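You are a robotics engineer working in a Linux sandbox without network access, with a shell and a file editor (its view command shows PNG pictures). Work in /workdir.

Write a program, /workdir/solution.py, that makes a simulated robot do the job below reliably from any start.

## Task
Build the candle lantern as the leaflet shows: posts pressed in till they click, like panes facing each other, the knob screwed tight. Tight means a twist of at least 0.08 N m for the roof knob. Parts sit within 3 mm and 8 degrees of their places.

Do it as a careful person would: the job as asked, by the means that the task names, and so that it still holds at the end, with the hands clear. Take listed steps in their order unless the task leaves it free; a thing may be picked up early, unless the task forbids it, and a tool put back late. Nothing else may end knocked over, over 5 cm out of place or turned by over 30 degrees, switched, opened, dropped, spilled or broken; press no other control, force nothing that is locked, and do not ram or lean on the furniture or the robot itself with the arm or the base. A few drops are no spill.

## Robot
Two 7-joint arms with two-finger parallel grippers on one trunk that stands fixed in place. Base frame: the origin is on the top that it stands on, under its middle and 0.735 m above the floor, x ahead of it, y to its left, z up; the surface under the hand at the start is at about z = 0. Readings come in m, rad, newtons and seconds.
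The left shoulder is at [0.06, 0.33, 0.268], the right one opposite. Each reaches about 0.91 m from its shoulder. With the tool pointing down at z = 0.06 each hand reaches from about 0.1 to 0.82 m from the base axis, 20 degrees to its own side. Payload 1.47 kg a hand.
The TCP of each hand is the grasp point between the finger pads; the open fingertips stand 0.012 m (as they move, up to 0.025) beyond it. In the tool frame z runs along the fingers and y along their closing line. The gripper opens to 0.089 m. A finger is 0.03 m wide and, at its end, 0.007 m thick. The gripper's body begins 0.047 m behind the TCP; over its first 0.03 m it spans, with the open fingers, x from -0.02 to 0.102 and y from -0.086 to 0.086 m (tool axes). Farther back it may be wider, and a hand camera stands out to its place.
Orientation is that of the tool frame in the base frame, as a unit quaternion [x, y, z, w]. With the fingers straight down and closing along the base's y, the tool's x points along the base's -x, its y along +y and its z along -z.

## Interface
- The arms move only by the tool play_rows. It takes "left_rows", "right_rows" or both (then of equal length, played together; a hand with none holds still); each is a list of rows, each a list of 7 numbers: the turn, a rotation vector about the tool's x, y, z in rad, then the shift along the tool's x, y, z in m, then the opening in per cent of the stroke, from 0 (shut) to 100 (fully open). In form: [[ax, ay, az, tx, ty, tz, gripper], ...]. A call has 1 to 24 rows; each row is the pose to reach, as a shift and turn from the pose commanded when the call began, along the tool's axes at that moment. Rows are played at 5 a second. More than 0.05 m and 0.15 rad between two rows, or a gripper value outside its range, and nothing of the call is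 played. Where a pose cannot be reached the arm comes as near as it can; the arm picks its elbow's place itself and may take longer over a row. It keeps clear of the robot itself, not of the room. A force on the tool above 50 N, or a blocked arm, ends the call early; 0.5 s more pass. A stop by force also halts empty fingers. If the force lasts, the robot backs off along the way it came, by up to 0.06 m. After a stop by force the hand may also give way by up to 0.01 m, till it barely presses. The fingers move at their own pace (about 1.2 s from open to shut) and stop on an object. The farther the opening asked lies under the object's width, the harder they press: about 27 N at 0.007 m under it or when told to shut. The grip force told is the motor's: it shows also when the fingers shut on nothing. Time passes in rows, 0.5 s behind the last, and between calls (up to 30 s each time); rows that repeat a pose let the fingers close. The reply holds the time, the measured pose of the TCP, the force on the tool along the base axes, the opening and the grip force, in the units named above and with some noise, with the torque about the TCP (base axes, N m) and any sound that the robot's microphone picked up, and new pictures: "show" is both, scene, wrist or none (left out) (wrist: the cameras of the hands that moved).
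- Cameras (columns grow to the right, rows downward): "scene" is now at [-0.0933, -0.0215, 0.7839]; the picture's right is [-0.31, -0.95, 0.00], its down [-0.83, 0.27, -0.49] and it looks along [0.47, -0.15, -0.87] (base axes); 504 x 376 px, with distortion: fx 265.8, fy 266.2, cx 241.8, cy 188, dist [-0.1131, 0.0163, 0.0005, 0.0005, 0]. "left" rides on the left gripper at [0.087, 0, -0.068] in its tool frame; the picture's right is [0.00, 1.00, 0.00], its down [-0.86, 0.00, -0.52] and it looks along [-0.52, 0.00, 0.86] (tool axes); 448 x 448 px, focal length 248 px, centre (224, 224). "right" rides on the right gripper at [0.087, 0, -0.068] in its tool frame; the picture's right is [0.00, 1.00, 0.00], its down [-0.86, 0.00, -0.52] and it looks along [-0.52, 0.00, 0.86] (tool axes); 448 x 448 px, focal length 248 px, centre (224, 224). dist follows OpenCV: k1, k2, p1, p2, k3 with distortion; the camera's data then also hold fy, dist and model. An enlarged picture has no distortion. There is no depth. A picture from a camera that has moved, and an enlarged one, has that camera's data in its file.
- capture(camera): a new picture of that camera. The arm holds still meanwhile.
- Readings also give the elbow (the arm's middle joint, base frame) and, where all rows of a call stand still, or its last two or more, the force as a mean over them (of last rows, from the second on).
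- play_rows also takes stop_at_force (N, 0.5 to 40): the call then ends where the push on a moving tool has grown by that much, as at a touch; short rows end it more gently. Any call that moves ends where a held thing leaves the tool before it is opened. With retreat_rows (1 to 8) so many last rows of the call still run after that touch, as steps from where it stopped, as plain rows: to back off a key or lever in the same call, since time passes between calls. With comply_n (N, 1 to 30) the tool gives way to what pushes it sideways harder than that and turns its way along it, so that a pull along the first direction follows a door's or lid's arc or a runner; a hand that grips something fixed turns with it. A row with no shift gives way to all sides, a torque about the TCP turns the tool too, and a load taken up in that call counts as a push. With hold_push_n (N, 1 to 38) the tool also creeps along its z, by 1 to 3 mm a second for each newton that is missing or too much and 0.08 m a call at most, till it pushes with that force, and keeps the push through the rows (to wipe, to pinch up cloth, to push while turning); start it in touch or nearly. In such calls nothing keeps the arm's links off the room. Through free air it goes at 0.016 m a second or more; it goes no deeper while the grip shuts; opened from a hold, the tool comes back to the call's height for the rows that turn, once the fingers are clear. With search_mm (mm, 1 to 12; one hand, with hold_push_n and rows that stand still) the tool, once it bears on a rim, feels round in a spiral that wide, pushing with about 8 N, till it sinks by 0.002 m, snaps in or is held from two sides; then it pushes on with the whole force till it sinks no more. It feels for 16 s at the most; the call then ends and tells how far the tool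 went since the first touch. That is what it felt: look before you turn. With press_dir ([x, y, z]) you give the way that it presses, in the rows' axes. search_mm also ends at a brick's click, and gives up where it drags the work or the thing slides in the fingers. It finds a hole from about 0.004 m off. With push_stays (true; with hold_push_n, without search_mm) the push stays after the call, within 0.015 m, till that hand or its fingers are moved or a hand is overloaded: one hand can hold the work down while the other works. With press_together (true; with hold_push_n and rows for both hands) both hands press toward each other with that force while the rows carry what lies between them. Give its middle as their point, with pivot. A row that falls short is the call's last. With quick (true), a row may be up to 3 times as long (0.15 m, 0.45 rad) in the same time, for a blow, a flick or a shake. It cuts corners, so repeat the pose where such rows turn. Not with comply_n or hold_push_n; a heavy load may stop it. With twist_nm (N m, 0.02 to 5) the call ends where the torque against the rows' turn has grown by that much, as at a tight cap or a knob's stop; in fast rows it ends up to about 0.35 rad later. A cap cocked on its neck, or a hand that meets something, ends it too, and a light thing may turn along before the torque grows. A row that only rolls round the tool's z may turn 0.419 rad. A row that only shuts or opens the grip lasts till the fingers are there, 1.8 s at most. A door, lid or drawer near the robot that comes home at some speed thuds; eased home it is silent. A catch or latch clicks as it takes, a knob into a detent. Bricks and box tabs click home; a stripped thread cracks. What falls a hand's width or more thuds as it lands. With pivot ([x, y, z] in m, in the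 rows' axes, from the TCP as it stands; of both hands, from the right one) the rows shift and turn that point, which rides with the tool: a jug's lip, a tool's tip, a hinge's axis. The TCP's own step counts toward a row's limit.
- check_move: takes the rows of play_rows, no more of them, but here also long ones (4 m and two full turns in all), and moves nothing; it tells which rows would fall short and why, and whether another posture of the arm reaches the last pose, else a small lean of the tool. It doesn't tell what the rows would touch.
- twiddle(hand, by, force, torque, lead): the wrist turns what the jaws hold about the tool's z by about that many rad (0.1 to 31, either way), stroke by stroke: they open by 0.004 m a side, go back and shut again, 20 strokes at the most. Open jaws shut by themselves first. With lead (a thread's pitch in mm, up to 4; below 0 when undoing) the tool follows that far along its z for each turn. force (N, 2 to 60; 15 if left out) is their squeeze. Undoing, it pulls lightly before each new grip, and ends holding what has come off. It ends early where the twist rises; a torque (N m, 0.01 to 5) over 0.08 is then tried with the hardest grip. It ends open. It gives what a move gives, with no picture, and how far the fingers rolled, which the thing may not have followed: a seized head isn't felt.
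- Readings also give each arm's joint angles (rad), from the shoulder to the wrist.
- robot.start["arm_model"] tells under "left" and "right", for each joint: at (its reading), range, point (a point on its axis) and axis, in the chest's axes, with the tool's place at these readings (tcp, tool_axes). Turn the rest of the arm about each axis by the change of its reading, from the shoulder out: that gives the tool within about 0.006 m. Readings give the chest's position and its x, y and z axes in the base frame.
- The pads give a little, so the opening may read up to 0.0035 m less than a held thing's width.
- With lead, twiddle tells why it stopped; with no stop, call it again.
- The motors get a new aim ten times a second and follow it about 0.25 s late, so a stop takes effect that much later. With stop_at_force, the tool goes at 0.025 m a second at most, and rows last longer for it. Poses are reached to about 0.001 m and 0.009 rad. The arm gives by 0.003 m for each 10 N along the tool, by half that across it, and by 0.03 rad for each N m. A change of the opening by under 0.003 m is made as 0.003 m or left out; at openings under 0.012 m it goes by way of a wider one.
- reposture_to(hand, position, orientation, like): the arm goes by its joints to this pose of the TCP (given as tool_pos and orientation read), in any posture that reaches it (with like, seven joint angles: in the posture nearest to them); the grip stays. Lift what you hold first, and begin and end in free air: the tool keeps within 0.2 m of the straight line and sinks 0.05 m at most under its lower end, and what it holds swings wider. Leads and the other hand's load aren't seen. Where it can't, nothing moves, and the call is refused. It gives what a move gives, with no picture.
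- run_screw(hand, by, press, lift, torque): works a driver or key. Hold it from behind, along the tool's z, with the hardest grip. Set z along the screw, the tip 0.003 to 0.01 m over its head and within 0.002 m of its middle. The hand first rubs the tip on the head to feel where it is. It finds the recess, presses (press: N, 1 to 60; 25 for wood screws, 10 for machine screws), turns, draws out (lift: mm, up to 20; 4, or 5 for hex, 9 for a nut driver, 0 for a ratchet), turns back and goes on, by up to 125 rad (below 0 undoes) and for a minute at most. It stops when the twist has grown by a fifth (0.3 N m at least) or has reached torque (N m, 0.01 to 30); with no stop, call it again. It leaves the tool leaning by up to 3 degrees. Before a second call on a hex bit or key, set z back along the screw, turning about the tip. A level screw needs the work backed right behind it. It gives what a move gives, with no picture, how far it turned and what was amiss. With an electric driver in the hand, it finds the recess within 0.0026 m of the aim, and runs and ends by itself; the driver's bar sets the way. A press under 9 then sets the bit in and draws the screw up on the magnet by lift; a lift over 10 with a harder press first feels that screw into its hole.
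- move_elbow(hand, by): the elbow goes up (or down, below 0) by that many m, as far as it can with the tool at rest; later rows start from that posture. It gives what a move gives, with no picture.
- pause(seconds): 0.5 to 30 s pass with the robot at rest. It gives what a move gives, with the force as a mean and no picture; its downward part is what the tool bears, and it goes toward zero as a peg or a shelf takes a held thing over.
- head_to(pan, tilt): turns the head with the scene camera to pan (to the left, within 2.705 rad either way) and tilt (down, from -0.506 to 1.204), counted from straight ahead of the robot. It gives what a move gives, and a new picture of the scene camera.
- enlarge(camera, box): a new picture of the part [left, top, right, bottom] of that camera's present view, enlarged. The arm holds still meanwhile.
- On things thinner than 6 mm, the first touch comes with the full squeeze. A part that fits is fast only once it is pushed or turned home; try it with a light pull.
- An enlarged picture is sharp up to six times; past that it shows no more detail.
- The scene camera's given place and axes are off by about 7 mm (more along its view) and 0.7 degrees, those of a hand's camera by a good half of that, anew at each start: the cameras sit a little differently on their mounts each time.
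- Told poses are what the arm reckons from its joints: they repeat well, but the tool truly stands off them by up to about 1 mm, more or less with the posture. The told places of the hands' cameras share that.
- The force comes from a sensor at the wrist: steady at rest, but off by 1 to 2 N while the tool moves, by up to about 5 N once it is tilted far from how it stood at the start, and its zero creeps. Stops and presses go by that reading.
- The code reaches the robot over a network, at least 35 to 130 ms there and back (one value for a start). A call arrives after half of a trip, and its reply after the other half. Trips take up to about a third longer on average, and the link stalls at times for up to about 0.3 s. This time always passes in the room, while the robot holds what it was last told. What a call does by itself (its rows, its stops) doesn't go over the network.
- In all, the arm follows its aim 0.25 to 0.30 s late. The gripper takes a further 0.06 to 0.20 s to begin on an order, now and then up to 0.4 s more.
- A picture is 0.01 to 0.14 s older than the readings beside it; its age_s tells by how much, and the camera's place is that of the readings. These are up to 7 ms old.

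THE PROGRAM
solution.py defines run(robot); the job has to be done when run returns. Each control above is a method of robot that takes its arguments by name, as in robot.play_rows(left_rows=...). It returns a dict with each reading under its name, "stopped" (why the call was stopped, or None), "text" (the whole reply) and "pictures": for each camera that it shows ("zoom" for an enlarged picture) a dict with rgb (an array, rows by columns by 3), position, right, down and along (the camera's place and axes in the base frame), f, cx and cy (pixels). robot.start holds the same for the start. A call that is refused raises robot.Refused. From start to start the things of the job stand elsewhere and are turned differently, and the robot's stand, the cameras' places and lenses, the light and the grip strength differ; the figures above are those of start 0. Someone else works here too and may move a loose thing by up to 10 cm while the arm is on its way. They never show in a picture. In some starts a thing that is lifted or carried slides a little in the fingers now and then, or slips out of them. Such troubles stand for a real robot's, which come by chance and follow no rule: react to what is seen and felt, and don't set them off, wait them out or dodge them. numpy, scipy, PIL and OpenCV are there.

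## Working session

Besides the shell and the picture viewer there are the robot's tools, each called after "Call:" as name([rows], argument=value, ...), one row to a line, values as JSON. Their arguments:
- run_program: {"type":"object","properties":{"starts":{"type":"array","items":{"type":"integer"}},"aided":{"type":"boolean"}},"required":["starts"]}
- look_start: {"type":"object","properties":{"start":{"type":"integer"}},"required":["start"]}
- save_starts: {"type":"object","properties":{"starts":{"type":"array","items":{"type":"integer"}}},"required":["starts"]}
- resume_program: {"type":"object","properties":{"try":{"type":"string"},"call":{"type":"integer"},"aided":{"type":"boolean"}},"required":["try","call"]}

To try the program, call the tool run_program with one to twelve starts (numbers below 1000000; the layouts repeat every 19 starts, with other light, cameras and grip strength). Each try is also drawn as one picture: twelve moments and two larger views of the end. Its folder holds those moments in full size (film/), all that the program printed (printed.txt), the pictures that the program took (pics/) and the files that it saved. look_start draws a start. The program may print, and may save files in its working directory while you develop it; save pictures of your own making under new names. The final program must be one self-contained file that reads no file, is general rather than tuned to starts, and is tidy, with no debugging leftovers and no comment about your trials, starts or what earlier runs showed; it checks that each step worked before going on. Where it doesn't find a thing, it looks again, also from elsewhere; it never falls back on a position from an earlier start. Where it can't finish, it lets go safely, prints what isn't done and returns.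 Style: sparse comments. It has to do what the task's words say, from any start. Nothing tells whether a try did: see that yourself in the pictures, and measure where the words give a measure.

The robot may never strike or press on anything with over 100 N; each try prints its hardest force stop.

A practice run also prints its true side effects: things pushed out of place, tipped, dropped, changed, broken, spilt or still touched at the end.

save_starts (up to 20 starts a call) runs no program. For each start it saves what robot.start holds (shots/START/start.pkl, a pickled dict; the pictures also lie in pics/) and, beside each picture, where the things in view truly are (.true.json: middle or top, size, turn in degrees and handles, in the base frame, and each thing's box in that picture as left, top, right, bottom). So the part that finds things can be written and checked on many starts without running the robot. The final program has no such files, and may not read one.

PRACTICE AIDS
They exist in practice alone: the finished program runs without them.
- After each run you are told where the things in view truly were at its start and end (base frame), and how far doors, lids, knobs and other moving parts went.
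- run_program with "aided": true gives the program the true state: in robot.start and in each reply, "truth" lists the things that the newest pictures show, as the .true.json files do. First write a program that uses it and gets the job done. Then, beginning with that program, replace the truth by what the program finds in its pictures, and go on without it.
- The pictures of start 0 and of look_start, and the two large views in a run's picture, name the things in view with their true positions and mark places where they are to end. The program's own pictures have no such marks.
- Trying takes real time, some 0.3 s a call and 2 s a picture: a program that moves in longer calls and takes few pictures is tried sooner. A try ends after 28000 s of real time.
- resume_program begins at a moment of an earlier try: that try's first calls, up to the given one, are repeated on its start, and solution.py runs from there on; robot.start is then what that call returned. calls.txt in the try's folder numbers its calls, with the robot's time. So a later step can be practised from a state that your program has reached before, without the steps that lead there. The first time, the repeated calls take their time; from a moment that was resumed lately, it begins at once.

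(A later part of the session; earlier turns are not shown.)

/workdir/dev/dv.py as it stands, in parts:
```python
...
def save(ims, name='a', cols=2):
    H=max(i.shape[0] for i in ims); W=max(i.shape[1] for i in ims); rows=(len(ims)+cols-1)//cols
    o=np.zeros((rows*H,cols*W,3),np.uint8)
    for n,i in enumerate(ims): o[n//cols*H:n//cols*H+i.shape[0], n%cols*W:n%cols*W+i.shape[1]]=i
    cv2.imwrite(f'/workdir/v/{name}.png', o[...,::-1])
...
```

Call:
run_program(starts=[319,320,321,322,323,324,325,326,327,328,332,333])

```text
start 319: the program ran to its end; ended at 1084 s after 569 calls; force stops 0; side effects: none; picture: runs/057_start319/film.png
truly, at the start (base frame, m): red candle middle [0.539, 0.121, 0.018], turned -87.0 degrees; orange lantern pane middle [0.62, -0.092, 0.059], turned 0.0 degrees; orange lantern pane middle [0.735, 0.038, 0.059], turned 0.0 degrees; white lantern pane middle [0.735, -0.092, 0.059], turned 0.0 degrees; white lantern pane middle [0.62, 0.038, 0.059], turned 0.0 degrees; lantern roof middle [0.2, -0.08, 0.035], turned 0.0 degrees; lantern post middle [0.16, 0.055, 0.071], turned 0.0 degrees; lantern post middle [0.22, 0.055, 0.071], turned 0.0 degrees; lantern post middle [0.28, 0.055, 0.071], turned 0.0 degrees; lantern post middle [0.34, 0.055, 0.071], turned 0.0 degrees; roof knob middle [0.325, -0.13, 0.025], turned 0.0 degrees; lantern base middle [0.46, -0.03, 0.022], turned 0.0 degrees; green work board middle [0.46, -0.02, 0.014], turned 0.0 degrees
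truly, at the end (base frame, m): red candle middle [0.459, -0.029, 0.038], turned -95.0 degrees; orange lantern pane middle [0.459, 0.012, 0.079], turned 0.0 degrees; orange lantern pane middle [0.459, -0.072, 0.079], turned 0.0 degrees; white lantern pane middle [0.417, -0.03, 0.079], turned 90.0 degrees; white lantern pane middle [0.502, -0.029, 0.079], turned -90.0 degrees; lantern roof middle [0.459, -0.03, 0.155], turned 1.0 degrees; lantern post middle [0.501, -0.072, 0.077], turned -1.0 degrees; lantern post middle [0.417, 0.012, 0.077], turned 0.0 degrees; lantern post middle [0.417, -0.072, 0.077], turned 0.0 degrees; lantern post middle [0.501, 0.012, 0.077], turned 0.0 degrees; roof knob middle [0.459, -0.03, 0.187], turned 16.0 degrees
The lantern is built.

start 320: the program ran to its end; ended at 1082 s after 547 calls; force stops 0; side effects: none; picture: runs/057_start320/film.png
truly, at the start (base frame, m): red candle middle [0.381, 0.185, 0.009], turned 98.0 degrees; orange lantern pane middle [0.62, -0.092, 0.059], turned 0.0 degrees; orange lantern pane middle [0.735, 0.038, 0.059], turned 0.0 degrees; white lantern pane middle [0.735, -0.092, 0.059], turned 0.0 degrees; white lantern pane middle [0.62, 0.038, 0.059], turned 0.0 degrees; lantern roof middle [0.2, -0.08, 0.035], turned 0.0 degrees; lantern post middle [0.16, 0.055, 0.071], turned 0.0 degrees; lantern post middle [0.22, 0.055, 0.071], turned 0.0 degrees; lantern post middle [0.28, 0.055, 0.071], turned 0.0 degrees; lantern post middle [0.34, 0.055, 0.071], turned 0.0 degrees; roof knob middle [0.325, -0.13, 0.025], turned 0.0 degrees; lantern base middle [0.46, -0.03, 0.022], turned 0.0 degrees; green work board middle [0.46, -0.02, 0.014], turned 0.0 degrees; lantern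 leaflet middle [0.793, 0.261, 0.133], turned -5.0 degrees
truly, at the end (base frame, m): red candle middle [0.46, -0.029, 0.038], turned 80.0 degrees; orange lantern pane middle [0.501, -0.03, 0.079], turned 90.0 degrees; orange lantern pane middle [0.417, -0.029, 0.079], turned -90.0 degrees; white lantern pane middle [0.46, 0.012, 0.079], turned 0.0 degrees; white lantern pane middle [0.46, -0.071, 0.079], turned 0.0 degrees; lantern roof middle [0.46, -0.03, 0.155], turned 1.0 degrees; lantern post middle [0.418, 0.012, 0.077], turned 0.0 degrees; lantern post middle [0.418, -0.072, 0.077], turned 0.0 degrees; lantern post middle [0.502, 0.012, 0.077], turned 0.0 degrees; lantern post middle [0.502, -0.072, 0.077], turned 0.0 degrees; roof knob middle [0.46, -0.03, 0.187], turned 25.0 degrees
The lantern is built.

start 321: the program ran to its end; ended at 1190 s after 602 calls; force stops 0; side effects: none; picture: runs/057_start321/film.png
truly, at the start (base frame, m): red candle middle [0.412, 0.137, 0.015], turned -24.0 degrees; orange lantern pane middle [0.62, -0.092, 0.059], turned 0.0 degrees; orange lantern pane middle [0.735, 0.038, 0.059], turned 0.0 degrees; white lantern pane middle [0.735, -0.092, 0.059], turned 0.0 degrees; white lantern pane middle [0.62, 0.038, 0.059], turned 0.0 degrees; lantern roof middle [0.2, -0.08, 0.035], turned 0.0 degrees; lantern post middle [0.16, 0.055, 0.071], turned 0.0 degrees; lantern post middle [0.22, 0.055, 0.071], turned 0.0 degrees; lantern post middle [0.28, 0.055, 0.071], turned 0.0 degrees; lantern post middle [0.34, 0.055, 0.071], turned 0.0 degrees; roof knob middle [0.299, 0.113, 0.025], turned -108.0 degrees; lantern base middle [0.46, -0.03, 0.022], turned 0.0 degrees; green work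 board middle [0.46, -0.02, 0.014], turned 0.0 degrees
truly, at the end (base frame, m): red candle middle [0.46, -0.029, 0.038], turned -148.0 degrees; orange lantern pane middle [0.46, -0.072, 0.079], turned 0.0 degrees; white lantern pane middle [0.418, -0.03, 0.079], turned -90.0 degrees; white lantern pane middle [0.502, -0.03, 0.079], turned -90.0 degrees; lantern roof middle [0.46, -0.03, 0.155], turned 1.0 degrees; lantern post middle [0.418, 0.012, 0.077], turned 0.0 degrees; lantern post middle [0.502, 0.012, 0.077], turned 90.0 degrees; lantern post middle [0.418, -0.072, 0.077], turned 0.0 degrees; lantern post middle [0.502, -0.072, 0.077], turned 0.0 degrees; roof knob middle [0.46, -0.03, 0.187], turned -108.0 degrees
Trying again: the post slipped out.
The lantern is built.

start 322: the program ran to its end; ended at 995 s after 522 calls; force stops 0; side effects: none; picture: runs/057_start322/film.png
truly, at the start (base frame, m): red candle middle [0.335, -0.05, 0.018], turned 0.0 degrees; orange lantern pane middle [0.62, -0.092, 0.059], turned 0.0 degrees; orange lantern pane middle [0.735, 0.038, 0.059], turned 0.0 degrees; white lantern pane middle [0.735, -0.092, 0.059], turned 0.0 degrees; white lantern pane middle [0.62, 0.038, 0.059], turned 0.0 degrees; lantern roof middle [0.338, 0.156, 0.033], turned -6.0 degrees; lantern post middle [0.16, 0.055, 0.071], turned 0.0 degrees; lantern post middle [0.22, 0.055, 0.071], turned 0.0 degrees; lantern post middle [0.28, 0.055, 0.071], turned 0.0 degrees; lantern post middle [0.34, 0.055, 0.071], turned 0.0 degrees; roof knob middle [0.325, -0.13, 0.025], turned 0.0 degrees; lantern base middle [0.46, -0.03, 0.022], turned 0.0 degrees; green work board middle [0.46, -0.02, 0.014],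 turned 0.0 degrees
truly, at the end (base frame, m): red candle middle [0.46, -0.029, 0.038], turned 11.0 degrees; orange lantern pane middle [0.46, 0.012, 0.079], turned 0.0 degrees; orange lantern pane middle [0.46, -0.072, 0.079], turned 0.0 degrees; white lantern pane middle [0.418, -0.03, 0.079], turned -90.0 degrees; white lantern pane middle [0.502, -0.03, 0.079], turned -90.0 degrees; lantern roof middle [0.46, -0.029, 0.155], turned 1.0 degrees; lantern post middle [0.418, 0.012, 0.077], turned 0.0 degrees; lantern post middle [0.502, 0.013, 0.077], turned 90.0 degrees; lantern post middle [0.418, -0.072, 0.077], turned 1.0 degrees; lantern post middle [0.502, -0.071, 0.077], turned 0.0 degrees; roof knob middle [0.46, -0.029, 0.187], turned 3.0 degrees
The lantern is built.

start 323: the program ran to its end; ended at 1034 s after 528 calls; force stops 0; side effects: none; picture: runs/057_start323/film.png
truly, at the start (base frame, m): red candle middle [0.385, -0.05, 0.018], turned 0.0 degrees; orange lantern pane middle [0.67, -0.092, 0.059], turned 0.0 degrees; orange lantern pane middle [0.785, 0.038, 0.059], turned 0.0 degrees; white lantern pane middle [0.785, -0.092, 0.059], turned 0.0 degrees; white lantern pane middle [0.67, 0.038, 0.059], turned 0.0 degrees; lantern roof middle [0.25, -0.08, 0.035], turned 0.0 degrees; lantern post middle [0.21, 0.055, 0.071], turned 0.0 degrees; lantern post middle [0.27, 0.055, 0.071], turned 0.0 degrees; lantern post middle [0.33, 0.055, 0.071], turned 0.0 degrees; lantern post middle [0.39, 0.055, 0.071], turned 0.0 degrees; roof knob middle [0.375, -0.13, 0.025], turned 0.0 degrees; lantern base middle [0.51, -0.03, 0.022], turned 0.0 degrees; green work board middle [0.51, -0.02, 0.014], turned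 0.0 degrees; lantern leaflet middle [0.82, 0.263, 0.133], turned 5.0 degrees
truly, at the end (base frame, m): red candle middle [0.51, -0.03, 0.038], turned 6.0 degrees; orange lantern pane middle [0.509, 0.012, 0.079], turned 0.0 degrees; orange lantern pane middle [0.509, -0.072, 0.079], turned 0.0 degrees; white lantern pane middle [0.468, -0.03, 0.079], turned -90.0 degrees; white lantern pane middle [0.551, -0.03, 0.079], turned -90.0 degrees; lantern roof middle [0.509, -0.03, 0.155], turned 1.0 degrees; lantern post middle [0.468, -0.072, 0.077], turned 0.0 degrees; lantern post middle [0.552, 0.012, 0.077], turned 90.0 degrees; lantern post middle [0.468, 0.012, 0.077], turned 90.0 degrees; lantern post middle [0.552, -0.072, 0.077], turned 0.0 degrees; roof knob middle [0.509, -0.03, 0.187], turned 12.0 degrees
The lantern is built.

start 324: the program ran to its end; ended at 1008 s after 527 calls; force stops 0; side effects: none; picture: runs/057_start324/film.png
truly, at the start (base frame, m): red candle middle [0.207, 0.115, 0.018], turned -81.0 degrees; orange lantern pane middle [0.62, -0.092, 0.059], turned 0.0 degrees; orange lantern pane middle [0.735, 0.038, 0.059], turned 0.0 degrees; white lantern pane middle [0.735, -0.092, 0.059], turned 0.0 degrees; white lantern pane middle [0.62, 0.038, 0.059], turned 0.0 degrees; lantern roof middle [0.2, -0.08, 0.035], turned 0.0 degrees; lantern post middle [0.16, 0.055, 0.071], turned 0.0 degrees; lantern post middle [0.22, 0.055, 0.071], turned 0.0 degrees; lantern post middle [0.28, 0.055, 0.071], turned 0.0 degrees; lantern post middle [0.34, 0.055, 0.071], turned 0.0 degrees; roof knob middle [0.359, 0.186, 0.016], turned -4.0 degrees; lantern base middle [0.46, -0.03, 0.022], turned 0.0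 degrees; green work board middle [0.46, -0.02, 0.014], turned 0.0 degrees; lantern leaflet middle [0.751, 0.265, 0.133], turned 1.0 degrees
truly, at the end (base frame, m): red candle middle [0.459, -0.03, 0.038], turned -96.0 degrees; orange lantern pane middle [0.46, 0.011, 0.079], turned 0.0 degrees; orange lantern pane middle [0.459, -0.072, 0.079], turned 0.0 degrees; white lantern pane middle [0.418, -0.03, 0.079], turned -90.0 degrees; white lantern pane middle [0.502, -0.031, 0.079], turned -90.0 degrees; lantern roof middle [0.46, -0.03, 0.155], turned 1.0 degrees; lantern post middle [0.418, -0.072, 0.077], turned -90.0 degrees; lantern post middle [0.502, -0.072, 0.077], turned -90.0 degrees; lantern post middle [0.502, 0.012, 0.077], turned 0.0 degrees; lantern post middle [0.418, 0.012, 0.077], turned -1.0 degrees; roof knob middle [0.46, -0.03, 0.187], turned -23.0 degrees
The lantern is built.

start 325: the program ran to its end; ended at 1166 s after 614 calls; force stops 0; side effects: none; picture: runs/057_start325/film.png
truly, at the start (base frame, m): red candle middle [0.414, 0.107, 0.018], turned 86.0 degrees; orange lantern pane middle [0.62, -0.092, 0.059], turned 0.0 degrees; orange lantern pane middle [0.735, 0.038, 0.059], turned 0.0 degrees; white lantern pane middle [0.735, -0.092, 0.059], turned 0.0 degrees; white lantern pane middle [0.62, 0.038, 0.059], turned 0.0 degrees; lantern roof middle [0.2, -0.08, 0.035], turned 0.0 degrees; lantern post middle [0.16, 0.055, 0.071], turned 0.0 degrees; lantern post middle [0.22, 0.055, 0.071], turned 0.0 degrees; lantern post middle [0.28, 0.055, 0.071], turned 0.0 degrees; lantern post middle [0.34, 0.055, 0.071], turned 0.0 degrees; roof knob middle [0.368, 0.222, 0.016], turned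 -75.0 degrees; lantern base middle [0.46, -0.03, 0.022], turned 0.0 degrees; green work board middle [0.46, -0.02, 0.014], turned 0.0 degrees
truly, at the end (base frame, m): red candle middle [0.46, -0.03, 0.038], turned 70.0 degrees; orange lantern pane middle [0.46, 0.011, 0.079], turned 0.0 degrees; orange lantern pane middle [0.461, -0.072, 0.079], turned 0.0 degrees; white lantern pane middle [0.418, -0.03, 0.079], turned 90.0 degrees; white lantern pane middle [0.503, -0.03, 0.079], turned -90.0 degrees; lantern roof middle [0.461, -0.03, 0.155], turned 1.0 degrees; lantern post middle [0.502, -0.072, 0.077], turned 0.0 degrees; lantern post middle [0.419, 0.012, 0.077], turned 89.0 degrees; lantern post middle [0.418, -0.072, 0.077], turned 0.0 degrees; lantern post middle [0.503, 0.012, 0.077], turned 0.0 degrees; roof knob middle [0.461, -0.03, 0.187], turned -86.0 degrees
Trying again: the white pane slipped out.
The lantern is built.

start 326: the program ran to its end; ended at 1121 s after 588 calls; force stops 0; side effects: none; picture: runs/057_start326/film.png
truly, at the start (base frame, m): red candle middle [0.229, 0.196, 0.009], turned -53.0 degrees; orange lantern pane middle [0.62, -0.092, 0.059], turned 0.0 degrees; orange lantern pane middle [0.735, 0.038, 0.059], turned 0.0 degrees; white lantern pane middle [0.735, -0.092, 0.059], turned 0.0 degrees; white lantern pane middle [0.62, 0.038, 0.059], turned 0.0 degrees; lantern roof middle [0.2, -0.08, 0.035], turned 0.0 degrees; lantern post middle [0.16, 0.055, 0.071], turned 0.0 degrees; lantern post middle [0.22, 0.055, 0.071], turned 0.0 degrees; lantern post middle [0.28, 0.055, 0.071], turned 0.0 degrees; lantern post middle [0.34, 0.055, 0.071], turned 0.0 degrees; roof knob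 middle [0.325, -0.13, 0.025], turned 0.0 degrees; lantern base middle [0.46, -0.03, 0.022], turned 0.0 degrees; green work board middle [0.46, -0.02, 0.014], turned 0.0 degrees
truly, at the end (base frame, m): red candle middle [0.46, -0.031, 0.038], turned -88.0 degrees; orange lantern pane middle [0.46, 0.011, 0.079], turned 0.0 degrees; orange lantern pane middle [0.46, -0.072, 0.079], turned 0.0 degrees; white lantern pane middle [0.418, -0.03, 0.079], turned -90.0 degrees; white lantern pane middle [0.501, -0.03, 0.079], turned -90.0 degrees; lantern roof middle [0.46, -0.03, 0.155], turned 1.0 degrees; lantern post middle [0.418, 0.012, 0.077], turned -1.0 degrees; lantern post middle [0.502, -0.072, 0.077], turned -91.0 degrees; lantern post middle [0.502, 0.012, 0.077], turned 0.0 degrees; lantern post middle [0.418, -0.072, 0.077], turned 0.0 degrees; roof knob middle [0.46, -0.03, 0.187], turned 18.0 degrees
The lantern is built.

start 327: the program ran to its end; ended at 1090 s after 543 calls; force stops 0; side effects: none; picture: runs/057_start327/film.png
truly, at the start (base frame, m): red candle middle [0.179, 0.125, 0.018], turned 57.0 degrees; orange lantern pane middle [0.62, -0.092, 0.059], turned 0.0 degrees; orange lantern pane middle [0.735, 0.038, 0.059], turned 0.0 degrees; white lantern pane middle [0.735, -0.092, 0.059], turned 0.0 degrees; white lantern pane middle [0.62, 0.038, 0.059], turned 0.0 degrees; lantern roof middle [0.2, -0.08, 0.035], turned 0.0 degrees; lantern post middle [0.16, 0.055, 0.071], turned 0.0 degrees; lantern post middle [0.22, 0.055, 0.071], turned 0.0 degrees; lantern post middle [0.28, 0.055, 0.071], turned 0.0 degrees; lantern post middle [0.34, 0.055, 0.071], turned 0.0 degrees; roof knob middle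 [0.325, -0.13, 0.025], turned 0.0 degrees; lantern base middle [0.46, -0.03, 0.022], turned 0.0 degrees; green work board middle [0.46, -0.02, 0.014], turned 0.0 degrees
truly, at the end (base frame, m): red candle middle [0.46, -0.031, 0.038], turned -89.0 degrees; orange lantern pane middle [0.46, 0.011, 0.079], turned 0.0 degrees; orange lantern pane middle [0.46, -0.072, 0.079], turned 0.0 degrees; white lantern pane middle [0.502, -0.031, 0.079], turned -90.0 degrees; white lantern pane middle [0.418, -0.031, 0.079], turned 90.0 degrees; lantern roof middle [0.46, -0.031, 0.155], turned 1.0 degrees; lantern post middle [0.418, -0.072, 0.077], turned -90.0 degrees; lantern post middle [0.502, -0.072, 0.077], turned -90.0 degrees; lantern post middle [0.502, 0.012, 0.077], turned 0.0 degrees; lantern post middle [0.418, 0.012, 0.077], turned 0.0 degrees; roof knob middle [0.46, -0.031, 0.187], turned 12.0 degrees
The lantern is built.

start 328: the program ran to its end; ended at 1050 s after 558 calls; force stops 0; side effects: none; picture: runs/057_start328/film.png
truly, at the start (base frame, m): red candle middle [0.395, 0.108, 0.018], turned -1.0 degrees; orange lantern pane middle [0.62, -0.092, 0.059], turned 0.0 degrees; orange lantern pane middle [0.735, 0.038, 0.059], turned 0.0 degrees; white lantern pane middle [0.735, -0.092, 0.059], turned 0.0 degrees; white lantern pane middle [0.62, 0.038, 0.059], turned 0.0 degrees; lantern roof middle [0.2, -0.08, 0.035], turned 0.0 degrees; lantern post middle [0.16, 0.055, 0.071], turned 0.0 degrees; lantern post middle [0.22, 0.055, 0.071], turned 0.0 degrees; lantern post middle [0.28, 0.055, 0.071], turned 0.0 degrees; lantern post middle [0.34, 0.055, 0.071], turned 0.0 degrees; roof knob middle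 [0.325, -0.13, 0.025], turned 0.0 degrees; lantern base middle [0.46, -0.03, 0.022], turned 0.0 degrees; green work board middle [0.46, -0.02, 0.014], turned 0.0 degrees
truly, at the end (base frame, m): red candle middle [0.459, -0.031, 0.038], turned -46.0 degrees; orange lantern pane middle [0.46, 0.011, 0.079], turned 0.0 degrees; orange lantern pane middle [0.46, -0.072, 0.079], turned 0.0 degrees; white lantern pane middle [0.418, -0.03, 0.079], turned 90.0 degrees; white lantern pane middle [0.502, -0.03, 0.079], turned -90.0 degrees; lantern roof middle [0.46, -0.03, 0.155], turned 1.0 degrees; lantern post middle [0.418, 0.012, 0.077], turned 0.0 degrees; lantern post middle [0.502, 0.012, 0.077], turned 90.0 degrees; lantern post middle [0.418, -0.072, 0.077], turned 0.0 degrees; lantern post middle [0.502, -0.072, 0.077], turned 0.0 degrees; roof knob middle [0.46, -0.03, 0.187], turned 28.0 degrees
The lantern is built.

start 332: the program ran to its end; ended at 1036 s after 542 calls; force stops 0; side effects: none; picture: runs/057_start332/film.png
truly, at the start (base frame, m): red candle middle [0.335, -0.05, 0.018], turned 0.0 degrees; orange lantern pane middle [0.62, -0.092, 0.059], turned 0.0 degrees; orange lantern pane middle [0.735, 0.038, 0.059], turned 0.0 degrees; white lantern pane middle [0.735, -0.092, 0.059], turned 0.0 degrees; white lantern pane middle [0.62, 0.038, 0.059], turned 0.0 degrees; lantern roof middle [0.2, -0.08, 0.035], turned 0.0 degrees; lantern post middle [0.16, 0.055, 0.071], turned 0.0 degrees; lantern post middle [0.22, 0.055, 0.071], turned 0.0 degrees; lantern post middle [0.28, 0.055, 0.071], turned 0.0 degrees; lantern post middle [0.34, 0.055, 0.071], turned 0.0 degrees; roof knob middle [0.348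, 0.155, 0.016], turned -86.0 degrees; lantern base middle [0.46, -0.03, 0.022], turned 0.0 degrees; green work board middle [0.46, -0.02, 0.014], turned 0.0 degrees; lantern leaflet middle [0.838, 0.253, 0.133], turned -1.0 degrees
truly, at the end (base frame, m): red candle middle [0.46, -0.03, 0.038], turned 29.0 degrees; orange lantern pane middle [0.46, 0.012, 0.079], turned 0.0 degrees; orange lantern pane middle [0.46, -0.071, 0.079], turned 0.0 degrees; white lantern pane middle [0.418, -0.03, 0.079], turned -90.0 degrees; white lantern pane middle [0.502, -0.03, 0.079], turned -90.0 degrees; lantern roof middle [0.46, -0.03, 0.155], turned 1.0 degrees; lantern post middle [0.418, 0.012, 0.077], turned 0.0 degrees; lantern post middle [0.418, -0.072, 0.077], turned 0.0 degrees; lantern post middle [0.502, 0.012, 0.077], turned 0.0 degrees; lantern post middle [0.502, -0.072, 0.077], turned 0.0 degrees; roof knob middle [0.46, -0.03, 0.187], turned -121.0 degrees
The lantern is built.

start 333: the program ran to its end; ended at 1088 s after 558 calls; force stops 0; side effects: none; picture: runs/057_start333/film.png
truly, at the start (base frame, m): red candle middle [0.152, 0.22, 0.009], turned -38.0 degrees; orange lantern pane middle [0.62, -0.092, 0.059], turned 0.0 degrees; orange lantern pane middle [0.735, 0.038, 0.059], turned 0.0 degrees; white lantern pane middle [0.735, -0.092, 0.059], turned 0.0 degrees; white lantern pane middle [0.62, 0.038, 0.059], turned 0.0 degrees; lantern roof middle [0.2, -0.08, 0.035], turned 0.0 degrees; lantern post middle [0.16, 0.055, 0.071], turned 0.0 degrees; lantern post middle [0.22, 0.055, 0.071], turned 0.0 degrees; lantern post middle [0.28, 0.055, 0.071], turned 0.0 degrees; lantern post middle [0.34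, 0.055, 0.071], turned 0.0 degrees; roof knob middle [0.325, -0.13, 0.025], turned 0.0 degrees; lantern base middle [0.46, -0.03, 0.022], turned 0.0 degrees; green work board middle [0.46, -0.02, 0.014], turned 0.0 degrees; lantern leaflet middle [0.763, 0.275, 0.133], turned 2.0 degrees
truly, at the end (base frame, m): red candle middle [0.46, -0.03, 0.038], turned -87.0 degrees; orange lantern pane middle [0.46, 0.012, 0.079], turned 0.0 degrees; orange lantern pane middle [0.46, -0.072, 0.079], turned 0.0 degrees; white lantern pane middle [0.417, -0.03, 0.079], turned 90.0 degrees; white lantern pane middle [0.502, -0.03, 0.079], turned -90.0 degrees; lantern roof middle [0.46, -0.03, 0.155], turned 1.0 degrees; lantern post middle [0.418, -0.072, 0.077], turned -90.0 degrees; lantern post middle [0.502, -0.072, 0.077], turned -90.0 degrees; lantern post middle [0.418, 0.012, 0.077], turned 0.0 degrees; lantern post middle [0.502, 0.012, 0.077], turned 0.0 degrees; roof knob middle [0.46, -0.03, 0.187], turned 10.0 degrees
The lantern is built.
```

```bash
cd /workdir && md5sum solution.py dev/final_057.py && ls runs | tail -15
```

```text
5a9bace81d99310b4d0e29ee571054e1  solution.py
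5a9bace81d99310b4d0e29ee571054e1  dev/final_057.py
055_start314
056_start314
056_start318
057_start319
057_start320
057_start321
057_start322
057_start323
057_start324
057_start325
057_start326
057_start327
057_start328
057_start332
057_start333
```

View /workdir/runs/057_start321/film.png

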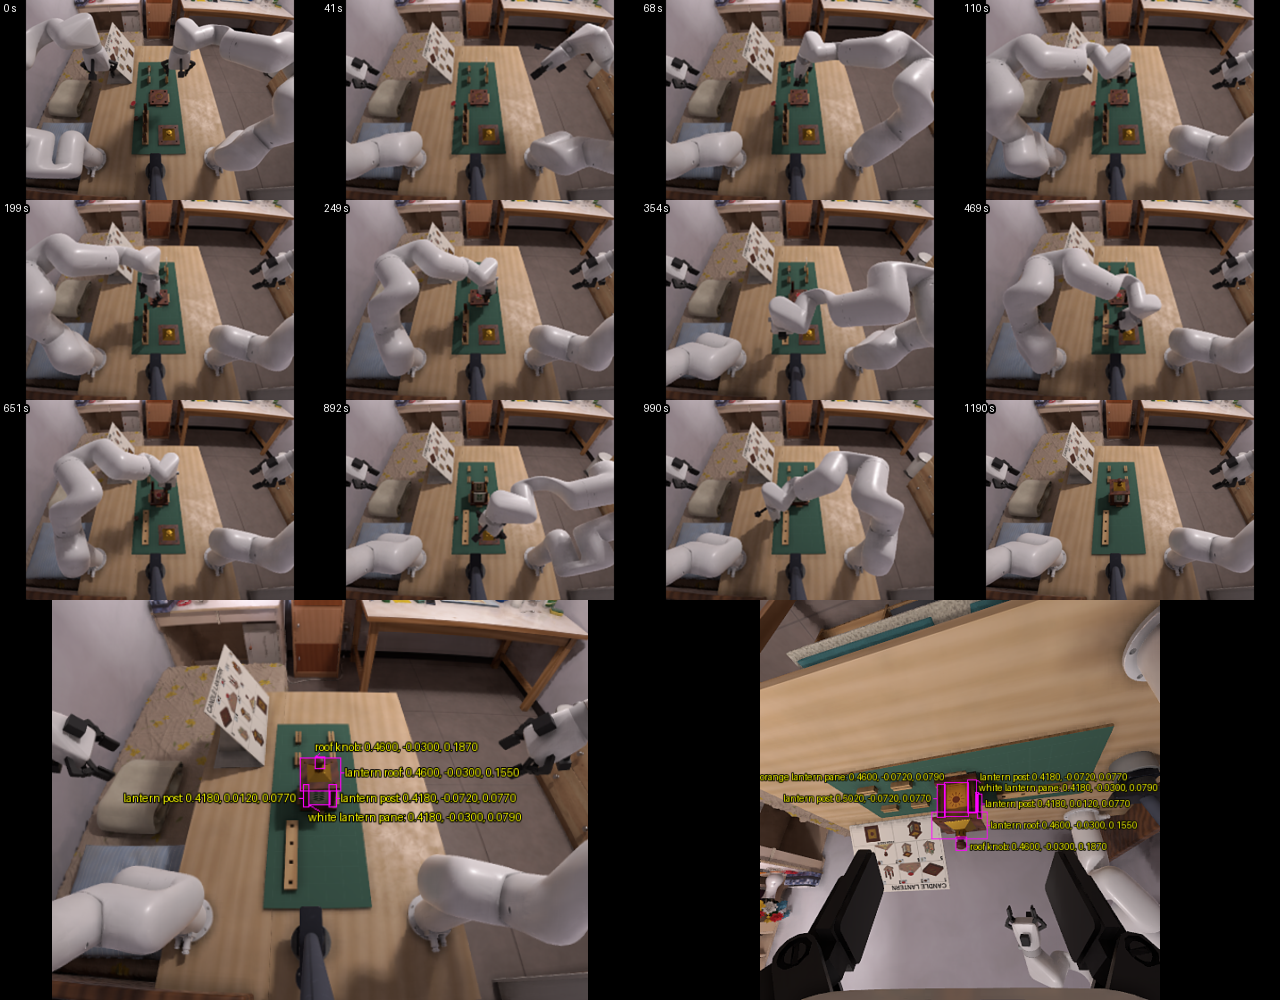

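Call:
run_program(starts=[329,330,331,334,335,336,337])

```text
start 329: the program ran to its end; ended at 991 s after 525 calls; force stops 0; side effects: none; picture: runs/058_start329/film.png
truly, at the start (base frame, m): red candle middle [0.418, 0.247, 0.009], turned 97.0 degrees; orange lantern pane middle [0.62, -0.092, 0.059], turned 0.0 degrees; orange lantern pane middle [0.735, 0.038, 0.059], turned 0.0 degrees; white lantern pane middle [0.735, -0.092, 0.059], turned 0.0 degrees; white lantern pane middle [0.62, 0.038, 0.059], turned 0.0 degrees; lantern roof middle [0.2, -0.08, 0.035], turned 0.0 degrees; lantern post middle [0.16, 0.055, 0.071], turned 0.0 degrees; lantern post middle [0.22, 0.055, 0.071], turned 0.0 degrees; lantern post middle [0.28, 0.055, 0.071], turned 0.0 degrees; lantern post middle [0.34, 0.055, 0.071], turned 0.0 degrees; roof knob middle [0.325, -0.13, 0.025], turned 0.0 degrees; lantern base middle [0.46, -0.03, 0.022], turned 0.0 degrees; green work board middle [0.46, -0.02, 0.014], turned 0.0 degrees; lantern leaflet middle [0.814, 0.272, 0.133], turned -2.0 degrees
truly, at the end (base frame, m): red candle middle [0.46, -0.03, 0.038], turned 71.0 degrees; orange lantern pane middle [0.46, 0.011, 0.079], turned 0.0 degrees; orange lantern pane middle [0.46, -0.072, 0.079], turned 0.0 degrees; white lantern pane middle [0.418, -0.031, 0.079], turned 90.0 degrees; white lantern pane middle [0.502, -0.03, 0.079], turned -90.0 degrees; lantern roof middle [0.46, -0.031, 0.155], turned 1.0 degrees; lantern post middle [0.418, 0.011, 0.077], turned 0.0 degrees; lantern post middle [0.418, -0.073, 0.077], turned 0.0 degrees; lantern post middle [0.502, 0.011, 0.077], turned 0.0 degrees; lantern post middle [0.502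, -0.073, 0.077], turned 0.0 degrees; roof knob middle [0.46, -0.031, 0.187], turned 13.0 degrees
The lantern is built.

start 330: the program ran to its end; ended at 1300 s after 648 calls; force stops 0; side effects: none; picture: runs/058_start330/film.png
truly, at the start (base frame, m): red candle middle [0.257, 0.142, 0.014], turned -175.0 degrees; orange lantern pane middle [0.62, -0.092, 0.059], turned 0.0 degrees; orange lantern pane middle [0.735, 0.038, 0.059], turned 0.0 degrees; white lantern pane middle [0.735, -0.092, 0.059], turned 0.0 degrees; white lantern pane middle [0.62, 0.038, 0.059], turned 0.0 degrees; lantern roof middle [0.2, -0.08, 0.035], turned 0.0 degrees; lantern post middle [0.16, 0.055, 0.071], turned 0.0 degrees; lantern post middle [0.22, 0.055, 0.071], turned 0.0 degrees; lantern post middle [0.28, 0.055, 0.071], turned 0.0 degrees; lantern post middle [0.34, 0.055, 0.071], turned 0.0 degrees; roof knob middle [0.325, -0.13, 0.025], turned 0.0 degrees; lantern base middle [0.46, -0.03, 0.022], turned 0.0 degrees; green work board middle [0.46, -0.02, 0.014], turned 0.0 degrees; lantern leaflet middle [0.758, 0.26, 0.133], turned 4.0 degrees
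truly, at the end (base frame, m): red candle middle [0.46, -0.032, 0.038], turned 123.0 degrees; orange lantern pane middle [0.461, 0.01, 0.079], turned 0.0 degrees; orange lantern pane middle [0.46, -0.072, 0.079], turned 0.0 degrees; white lantern pane middle [0.418, -0.031, 0.079], turned -90.0 degrees; white lantern pane middle [0.502, -0.031, 0.079], turned -90.0 degrees; lantern roof middle [0.46, -0.031, 0.155], turned 1.0 degrees; lantern post middle [0.418, -0.073, 0.077], turned 0.0 degrees; lantern post middle [0.502, -0.073, 0.077], turned -90.0 degrees; lantern post middle [0.502, 0.011, 0.077], turned 0.0 degrees; lantern post middle [0.418, 0.011, 0.077], turned 0.0 degrees; roof knob middle [0.46, -0.031, 0.187], turned 21.0 degrees
Trying again: the post slipped out.
The lantern is built.

start 331: the program ran to its end; ended at 1074 s after 556 calls; force stops 0; side effects: none; picture: runs/058_start331/film.png
truly, at the start (base frame, m): red candle middle [0.144, 0.14, 0.014], turned 89.0 degrees; orange lantern pane middle [0.62, -0.092, 0.059], turned 0.0 degrees; orange lantern pane middle [0.735, 0.038, 0.059], turned 0.0 degrees; white lantern pane middle [0.735, -0.092, 0.059], turned 0.0 degrees; white lantern pane middle [0.62, 0.038, 0.059], turned 0.0 degrees; lantern roof middle [0.2, -0.08, 0.035], turned 0.0 degrees; lantern post middle [0.16, 0.055, 0.071], turned 0.0 degrees; lantern post middle [0.22, 0.055, 0.071], turned 0.0 degrees; lantern post middle [0.28, 0.055, 0.071], turned 0.0 degrees; lantern post middle [0.34, 0.055, 0.071], turned 0.0 degrees; roof knob middle [0.325, -0.13, 0.025], turned 0.0 degrees; lantern base middle [0.46, -0.03, 0.022], turned 0.0 degrees; green work board middle [0.46, -0.02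, 0.014], turned 0.0 degrees
truly, at the end (base frame, m): red candle middle [0.46, -0.031, 0.038], turned 30.0 degrees; orange lantern pane middle [0.459, 0.012, 0.079], turned 0.0 degrees; orange lantern pane middle [0.459, -0.072, 0.079], turned 0.0 degrees; white lantern pane middle [0.417, -0.031, 0.079], turned 90.0 degrees; white lantern pane middle [0.502, -0.03, 0.079], turned -90.0 degrees; lantern roof middle [0.46, -0.03, 0.155], turned 2.0 degrees; lantern post middle [0.418, -0.072, 0.077], turned -90.0 degrees; lantern post middle [0.502, -0.072, 0.077], turned -90.0 degrees; lantern post middle [0.418, 0.012, 0.077], turned 0.0 degrees; lantern post middle [0.502, 0.012, 0.077], turned 0.0 degrees; roof knob middle [0.46, -0.03, 0.187], turned 5.0 degrees
The lantern is built.

start 334: the program ran to its end; ended at 1204 s after 621 calls; force stops 0; side effects: none; picture: runs/058_start334/film.png
truly, at the start (base frame, m): red candle middle [0.335, -0.05, 0.018], turned 0.0 degrees; orange lantern pane middle [0.62, -0.092, 0.059], turned 0.0 degrees; orange lantern pane middle [0.735, 0.038, 0.059], turned 0.0 degrees; white lantern pane middle [0.735, -0.092, 0.059], turned 0.0 degrees; white lantern pane middle [0.62, 0.038, 0.059], turned 0.0 degrees; lantern roof middle [0.2, -0.08, 0.035], turned 0.0 degrees; lantern post middle [0.16, 0.055, 0.071], turned 0.0 degrees; lantern post middle [0.22, 0.055, 0.071], turned 0.0 degrees; lantern post middle [0.28, 0.055, 0.071], turned 0.0 degrees; lantern post middle [0.34, 0.055, 0.071], turned 0.0 degrees; roof knob middle [0.439, 0.207, 0.014], turned -161.0 degrees; green work board middle [0.46, -0.02, 0.014], turned 0.0 degrees; lantern base middle [0.46, -0.03,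 0.022], turned 0.0 degrees; lantern leaflet middle [0.83, 0.255, 0.133], turned 3.0 degrees
truly, at the end (base frame, m): red candle middle [0.459, -0.03, 0.038], turned 20.0 degrees; orange lantern pane middle [0.46, 0.013, 0.079], turned 0.0 degrees; orange lantern pane middle [0.459, -0.072, 0.079], turned 0.0 degrees; white lantern pane middle [0.418, -0.03, 0.079], turned 90.0 degrees; white lantern pane middle [0.502, -0.03, 0.079], turned 90.0 degrees; lantern roof middle [0.46, -0.03, 0.155], turned 1.0 degrees; lantern post middle [0.502, 0.012, 0.077], turned 0.0 degrees; lantern post middle [0.418, -0.072, 0.077], turned 90.0 degrees; lantern post middle [0.418, 0.012, 0.077], turned 0.0 degrees; lantern post middle [0.502, -0.072, 0.077], turned 0.0 degrees; roof knob middle [0.46, -0.03, 0.187], turned -142.0 degrees
Trying again: the knob is not where it was.
The lantern is built.

start 335: the program ran to its end; ended at 1041 s after 551 calls; force stops 0; side effects: none; picture: runs/058_start335/film.png
truly, at the start (base frame, m): red candle middle [0.335, -0.05, 0.018], turned 0.0 degrees; orange lantern pane middle [0.62, -0.092, 0.059], turned 0.0 degrees; orange lantern pane middle [0.735, 0.038, 0.059], turned 0.0 degrees; white lantern pane middle [0.735, -0.092, 0.059], turned 0.0 degrees; white lantern pane middle [0.62, 0.038, 0.059], turned 0.0 degrees; lantern roof middle [0.2, -0.08, 0.035], turned 0.0 degrees; lantern post middle [0.16, 0.055, 0.071], turned 0.0 degrees; lantern post middle [0.22, 0.055, 0.071], turned 0.0 degrees; lantern post middle [0.28, 0.055, 0.071], turned 0.0 degrees; lantern post middle [0.34, 0.055, 0.071], turned 0.0 degrees; roof knob middle [0.139, 0.106, 0.025], turned -52.0 degrees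; lantern base middle [0.46, -0.03, 0.022], turned 0.0 degrees; green work board middle [0.46, -0.02, 0.014], turned 0.0 degrees
truly, at the end (base frame, m): red candle middle [0.46, -0.03, 0.038], turned 7.0 degrees; orange lantern pane middle [0.46, 0.012, 0.079], turned 0.0 degrees; orange lantern pane middle [0.461, -0.072, 0.079], turned 0.0 degrees; white lantern pane middle [0.418, -0.03, 0.079], turned -90.0 degrees; white lantern pane middle [0.502, -0.031, 0.079], turned -90.0 degrees; lantern roof middle [0.46, -0.031, 0.155], turned 0.0 degrees; lantern post middle [0.502, -0.072, 0.077], turned 0.0 degrees; lantern post middle [0.502, 0.012, 0.077], turned 90.0 degrees; lantern post middle [0.418, -0.072, 0.077], turned 0.0 degrees; lantern post middle [0.418, 0.012, 0.077], turned 0.0 degrees; roof knob middle [0.46, -0.031, 0.187], turned -35.0 degrees
The lantern is built.

start 336: the program ran to its end; ended at 1278 s after 622 calls; force stops 0; side effects: none; picture: runs/058_start336/film.png
truly, at the start (base frame, m): red candle middle [0.288, 0.138, 0.015], turned 77.0 degrees; orange lantern pane middle [0.62, -0.092, 0.059], turned 0.0 degrees; orange lantern pane middle [0.735, 0.038, 0.059], turned 0.0 degrees; white lantern pane middle [0.735, -0.092, 0.059], turned 0.0 degrees; white lantern pane middle [0.62, 0.038, 0.059], turned 0.0 degrees; lantern roof middle [0.2, -0.08, 0.035], turned 0.0 degrees; lantern post middle [0.16, 0.055, 0.071], turned 0.0 degrees; lantern post middle [0.22, 0.055, 0.071], turned 0.0 degrees; lantern post middle [0.28, 0.055, 0.071], turned 0.0 degrees; lantern post middle [0.34, 0.055, 0.071], turned 0.0 degrees; roof knob middle [0.565, 0.212, 0.013], turned -35.0 degrees; lantern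 base middle [0.46, -0.03, 0.022], turned 0.0 degrees; green work board middle [0.46, -0.02, 0.014], turned 0.0 degrees; lantern leaflet middle [0.804, 0.245, 0.133], turned 1.0 degrees
truly, at the end (base frame, m): red candle middle [0.459, -0.031, 0.038], turned 5.0 degrees; orange lantern pane middle [0.46, 0.012, 0.079], turned 0.0 degrees; orange lantern pane middle [0.46, -0.072, 0.079], turned 0.0 degrees; white lantern pane middle [0.417, -0.031, 0.079], turned -90.0 degrees; white lantern pane middle [0.501, -0.03, 0.079], turned -90.0 degrees; lantern roof middle [0.46, -0.03, 0.155], turned 1.0 degrees; lantern post middle [0.418, -0.072, 0.077], turned -90.0 degrees; lantern post middle [0.502, 0.012, 0.077], turned 0.0 degrees; lantern post middle [0.418, 0.012, 0.077], turned 0.0 degrees; lantern post middle [0.502, -0.072, 0.077], turned 0.0 degrees; roof knob middle [0.46, -0.03, 0.187], turned 171.0 degrees
The lantern is built.

start 337: the program ran to its end; ended at 1124 s after 601 calls; force stops 0; side effects: none; picture: runs/058_start337/film.png
truly, at the start (base frame, m): red candle middle [0.335, -0.05, 0.018], turned 0.0 degrees; orange lantern pane middle [0.62, -0.092, 0.059], turned 0.0 degrees; orange lantern pane middle [0.735, 0.038, 0.059], turned 0.0 degrees; white lantern pane middle [0.735, -0.092, 0.059], turned 0.0 degrees; white lantern pane middle [0.62, 0.038, 0.059], turned 0.0 degrees; lantern roof middle [0.2, -0.08, 0.035], turned 0.0 degrees; lantern post middle [0.16, 0.055, 0.071], turned 0.0 degrees; lantern post middle [0.22, 0.055, 0.071], turned 0.0 degrees; lantern post middle [0.28, 0.055, 0.071], turned 0.0 degrees; lantern post middle [0.34, 0.055, 0.071], turned 0.0 degrees; roof knob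 middle [0.331, 0.213, 0.016], turned -116.0 degrees; lantern base middle [0.46, -0.03, 0.022], turned 0.0 degrees; green work board middle [0.46, -0.02, 0.014], turned 0.0 degrees; lantern leaflet middle [0.738, 0.264, 0.133], turned 0.0 degrees
truly, at the end (base frame, m): red candle middle [0.461, -0.03, 0.038], turned -49.0 degrees; orange lantern pane middle [0.46, -0.072, 0.079], turned 0.0 degrees; white lantern pane middle [0.418, -0.03, 0.079], turned -90.0 degrees; lantern roof middle [0.46, -0.031, 0.155], turned 1.0 degrees; lantern post middle [0.418, 0.012, 0.077], turned 0.0 degrees; lantern post middle [0.418, -0.072, 0.077], turned 0.0 degrees; lantern post middle [0.502, 0.012, 0.077], turned 0.0 degrees; lantern post middle [0.502, -0.073, 0.077], turned 0.0 degrees; roof knob middle [0.46, -0.031, 0.187], turned -144.0 degrees
Trying again: the candle was not between the fingers.
The lantern is built.
```

View /workdir/runs/058_start337/film.png

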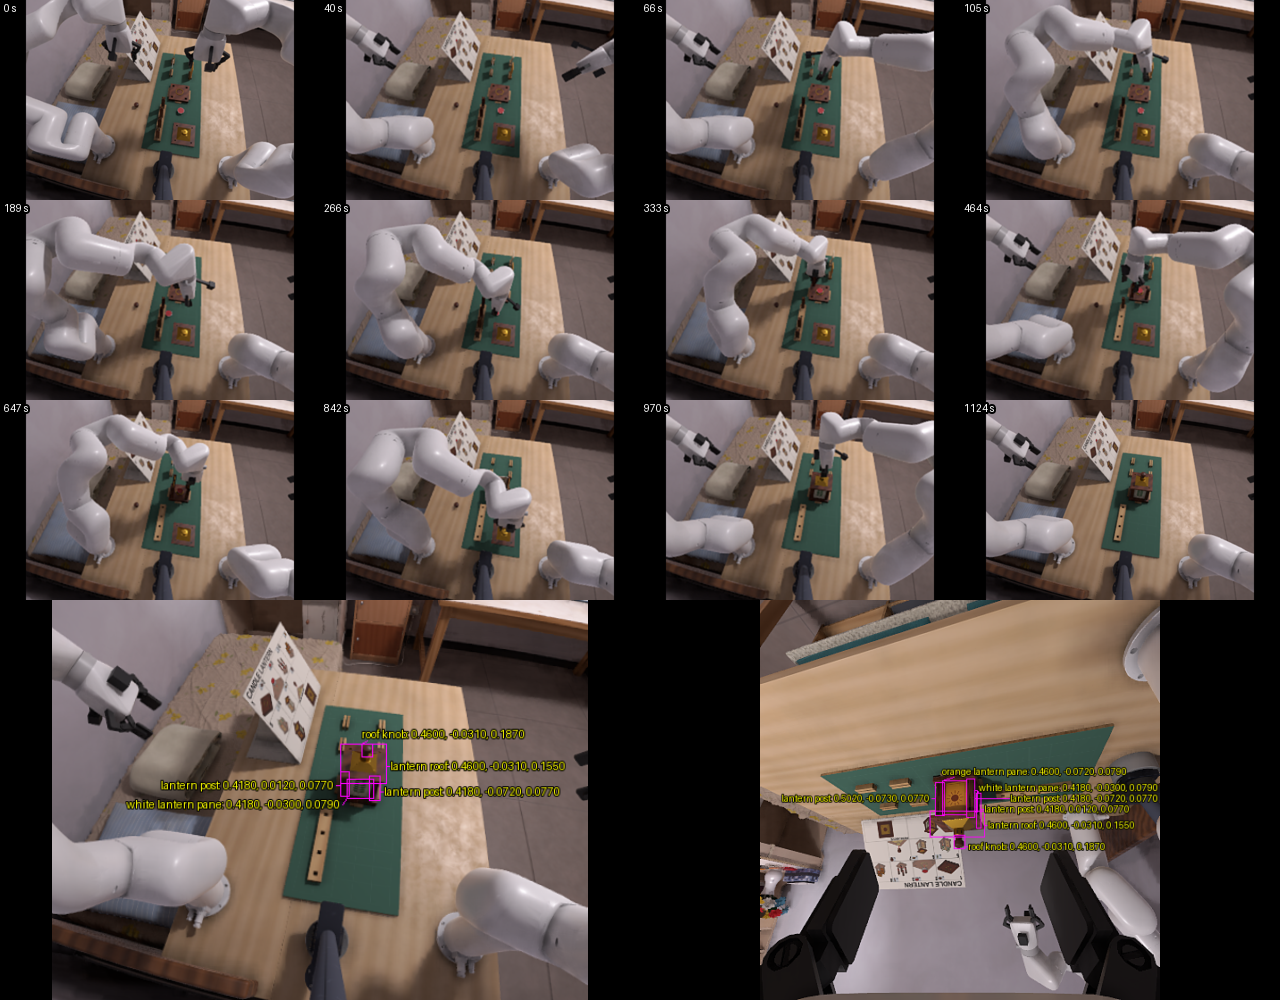

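```bash
cd /workdir && for d in runs/057_* runs/058_*; do echo "== $d: $(tr '\n' '|' < $d/printed.txt | cut -c1-200)"; done; ls runs/058_start337 runs/058_start337/pics | tail -50; head -c 1200 runs/058_start337/calls.txt
```

```text
== runs/057_start319: The lantern is built.|
== runs/057_start320: The lantern is built.|
== runs/057_start321: Trying again: the post slipped out.|The lantern is built.|
== runs/057_start322: The lantern is built.|
== runs/057_start323: The lantern is built.|
== runs/057_start324: The lantern is built.|
== runs/057_start325: Trying again: the white pane slipped out.|The lantern is built.|
== runs/057_start326: The lantern is built.|
== runs/057_start327: The lantern is built.|
== runs/057_start328: The lantern is built.|
== runs/057_start332: The lantern is built.|
== runs/057_start333: The lantern is built.|
== runs/058_start329: The lantern is built.|
== runs/058_start330: Trying again: the post slipped out.|The lantern is built.|
== runs/058_start331: The lantern is built.|
== runs/058_start334: Trying again: the knob is not where it was.|The lantern is built.|
== runs/058_start335: The lantern is built.|
== runs/058_start336: The lantern is built.|
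== runs/058_start337: Trying again: the candle was not between the fingers.|The lantern is built.|
458_zoom.json
458_zoom.png
461_zoom.json
461_zoom.png
465_zoom.json
465_zoom.png
468_zoom.json
468_zoom.png
478_zoom.json
478_zoom.png
479_zoom.json
479_zoom.png
480_zoom.json
480_zoom.png
511_zoom.json
511_zoom.png
515_zoom.json
515_zoom.png
524_zoom.json
524_zoom.png
527_zoom.json
527_zoom.png
536_zoom.json
536_zoom.png
537_zoom.json
537_zoom.png
538_zoom.json
538_zoom.png
568_zoom.json
568_zoom.png
571_zoom.json
571_zoom.png
575_zoom.json
575_zoom.png
582_zoom.json
582_zoom.png
592_zoom.json
592_zoom.png
605_zoom.json
605_zoom.png
608_zoom.json
608_zoom.png
611_zoom.json
611_zoom.png
619_zoom.json
619_zoom.png
627_zoom.json
627_zoom.png
651_zoom.json
651_zoom.png
1 0.8 s play_rows
2 1.5 s play_rows
3 6.5 s play_rows
4 11.3 s play_rows
5 12.5 s play_rows
6 14.6 s reposture_to
7 17.7 s play_rows
8 18.7 s play_rows
9 18.7 s capture
10 21.3 s play_rows
11 22.3 s play_rows
12 22.3 s capture
13 25.1 s play_rows
14 26.1 s play_rows
15 26.1 s capture
16 31.1 s play_rows
17 34.7 s play_rows
18 39.7 s play_rows
19 43.0 s play_rows
20 44.0 s play_rows
21 44.0 s capture
22 46.6 s play_rows
23 47.6 s play_rows
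24 47.6 s capture
25 48.8 s play_rows
26 50.8 s reposture_to
27 54.0 s play_rows
28 54.9 s play_rows
29 55.0 s capture
30 60.8 s play_rows
31 61.7 s play_rows
32 61.8 s enlarge
33 65.3 s play_rows
34 66.3 s play_rows
35 66.4 s enlarge
36 70.0 s play_rows
37 70.9 s play_rows
38 71.0 s enlarge
39 74.2 s play_rows
40 75.1 s play_rows
41 75.2 s enlarge
42 78.6 s play_rows
43 79.5 s play_rows
44 79.6 s enlarge
45 86.0 s play_rows
46 87.5 s play_rows
47 92.7 s play_rows
48 97.7 s play_rows
49 99.3 s play_rows
50 100.2 s play_rows
51 100.3 s enlarge
52 103.9 s play_rows
53 104.8 s play_rows
54 104.9 s enlarge
55 108.5 s play_rows
56 109.4 s play_rows
57 109.5 s enlarge
58 112.7 s play_rows
59 113.6 s play_rows
60 113.7 s enlarge
61 117.0 s play_rows
62 1
```

```bash
cd /workdir && python3 - <<'E'
from PIL import Image, ImageDraw
import glob, os
def sheet(d, out, lo, hi):
    fs=sorted(glob.glob(d+'/pics/*.png'), key=lambda f:int(os.path.basename(f).split('_')[0]))
    fs=fs[lo:hi]
    W=6; S=260
    im=Image.new('RGB',(W*S,((len(fs)+W-1)//W)*S))
    for i,f in enumerate(fs):
        p=Image.open(f).convert('RGB'); p.thumbnail((S,S))
        ImageDraw.Draw(p).text((3,3),os.path.basename(f),fill=(255,255,0))
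        im.paste(p,((i%W)*S,(i//W)*S))
    im.save(out)
sheet('runs/058_start337','/tmp/s337.png',-28,-10)
sheet('runs/057_start321','/tmp/s321.png',-28,-10)
E
```

```text
(no output)
```

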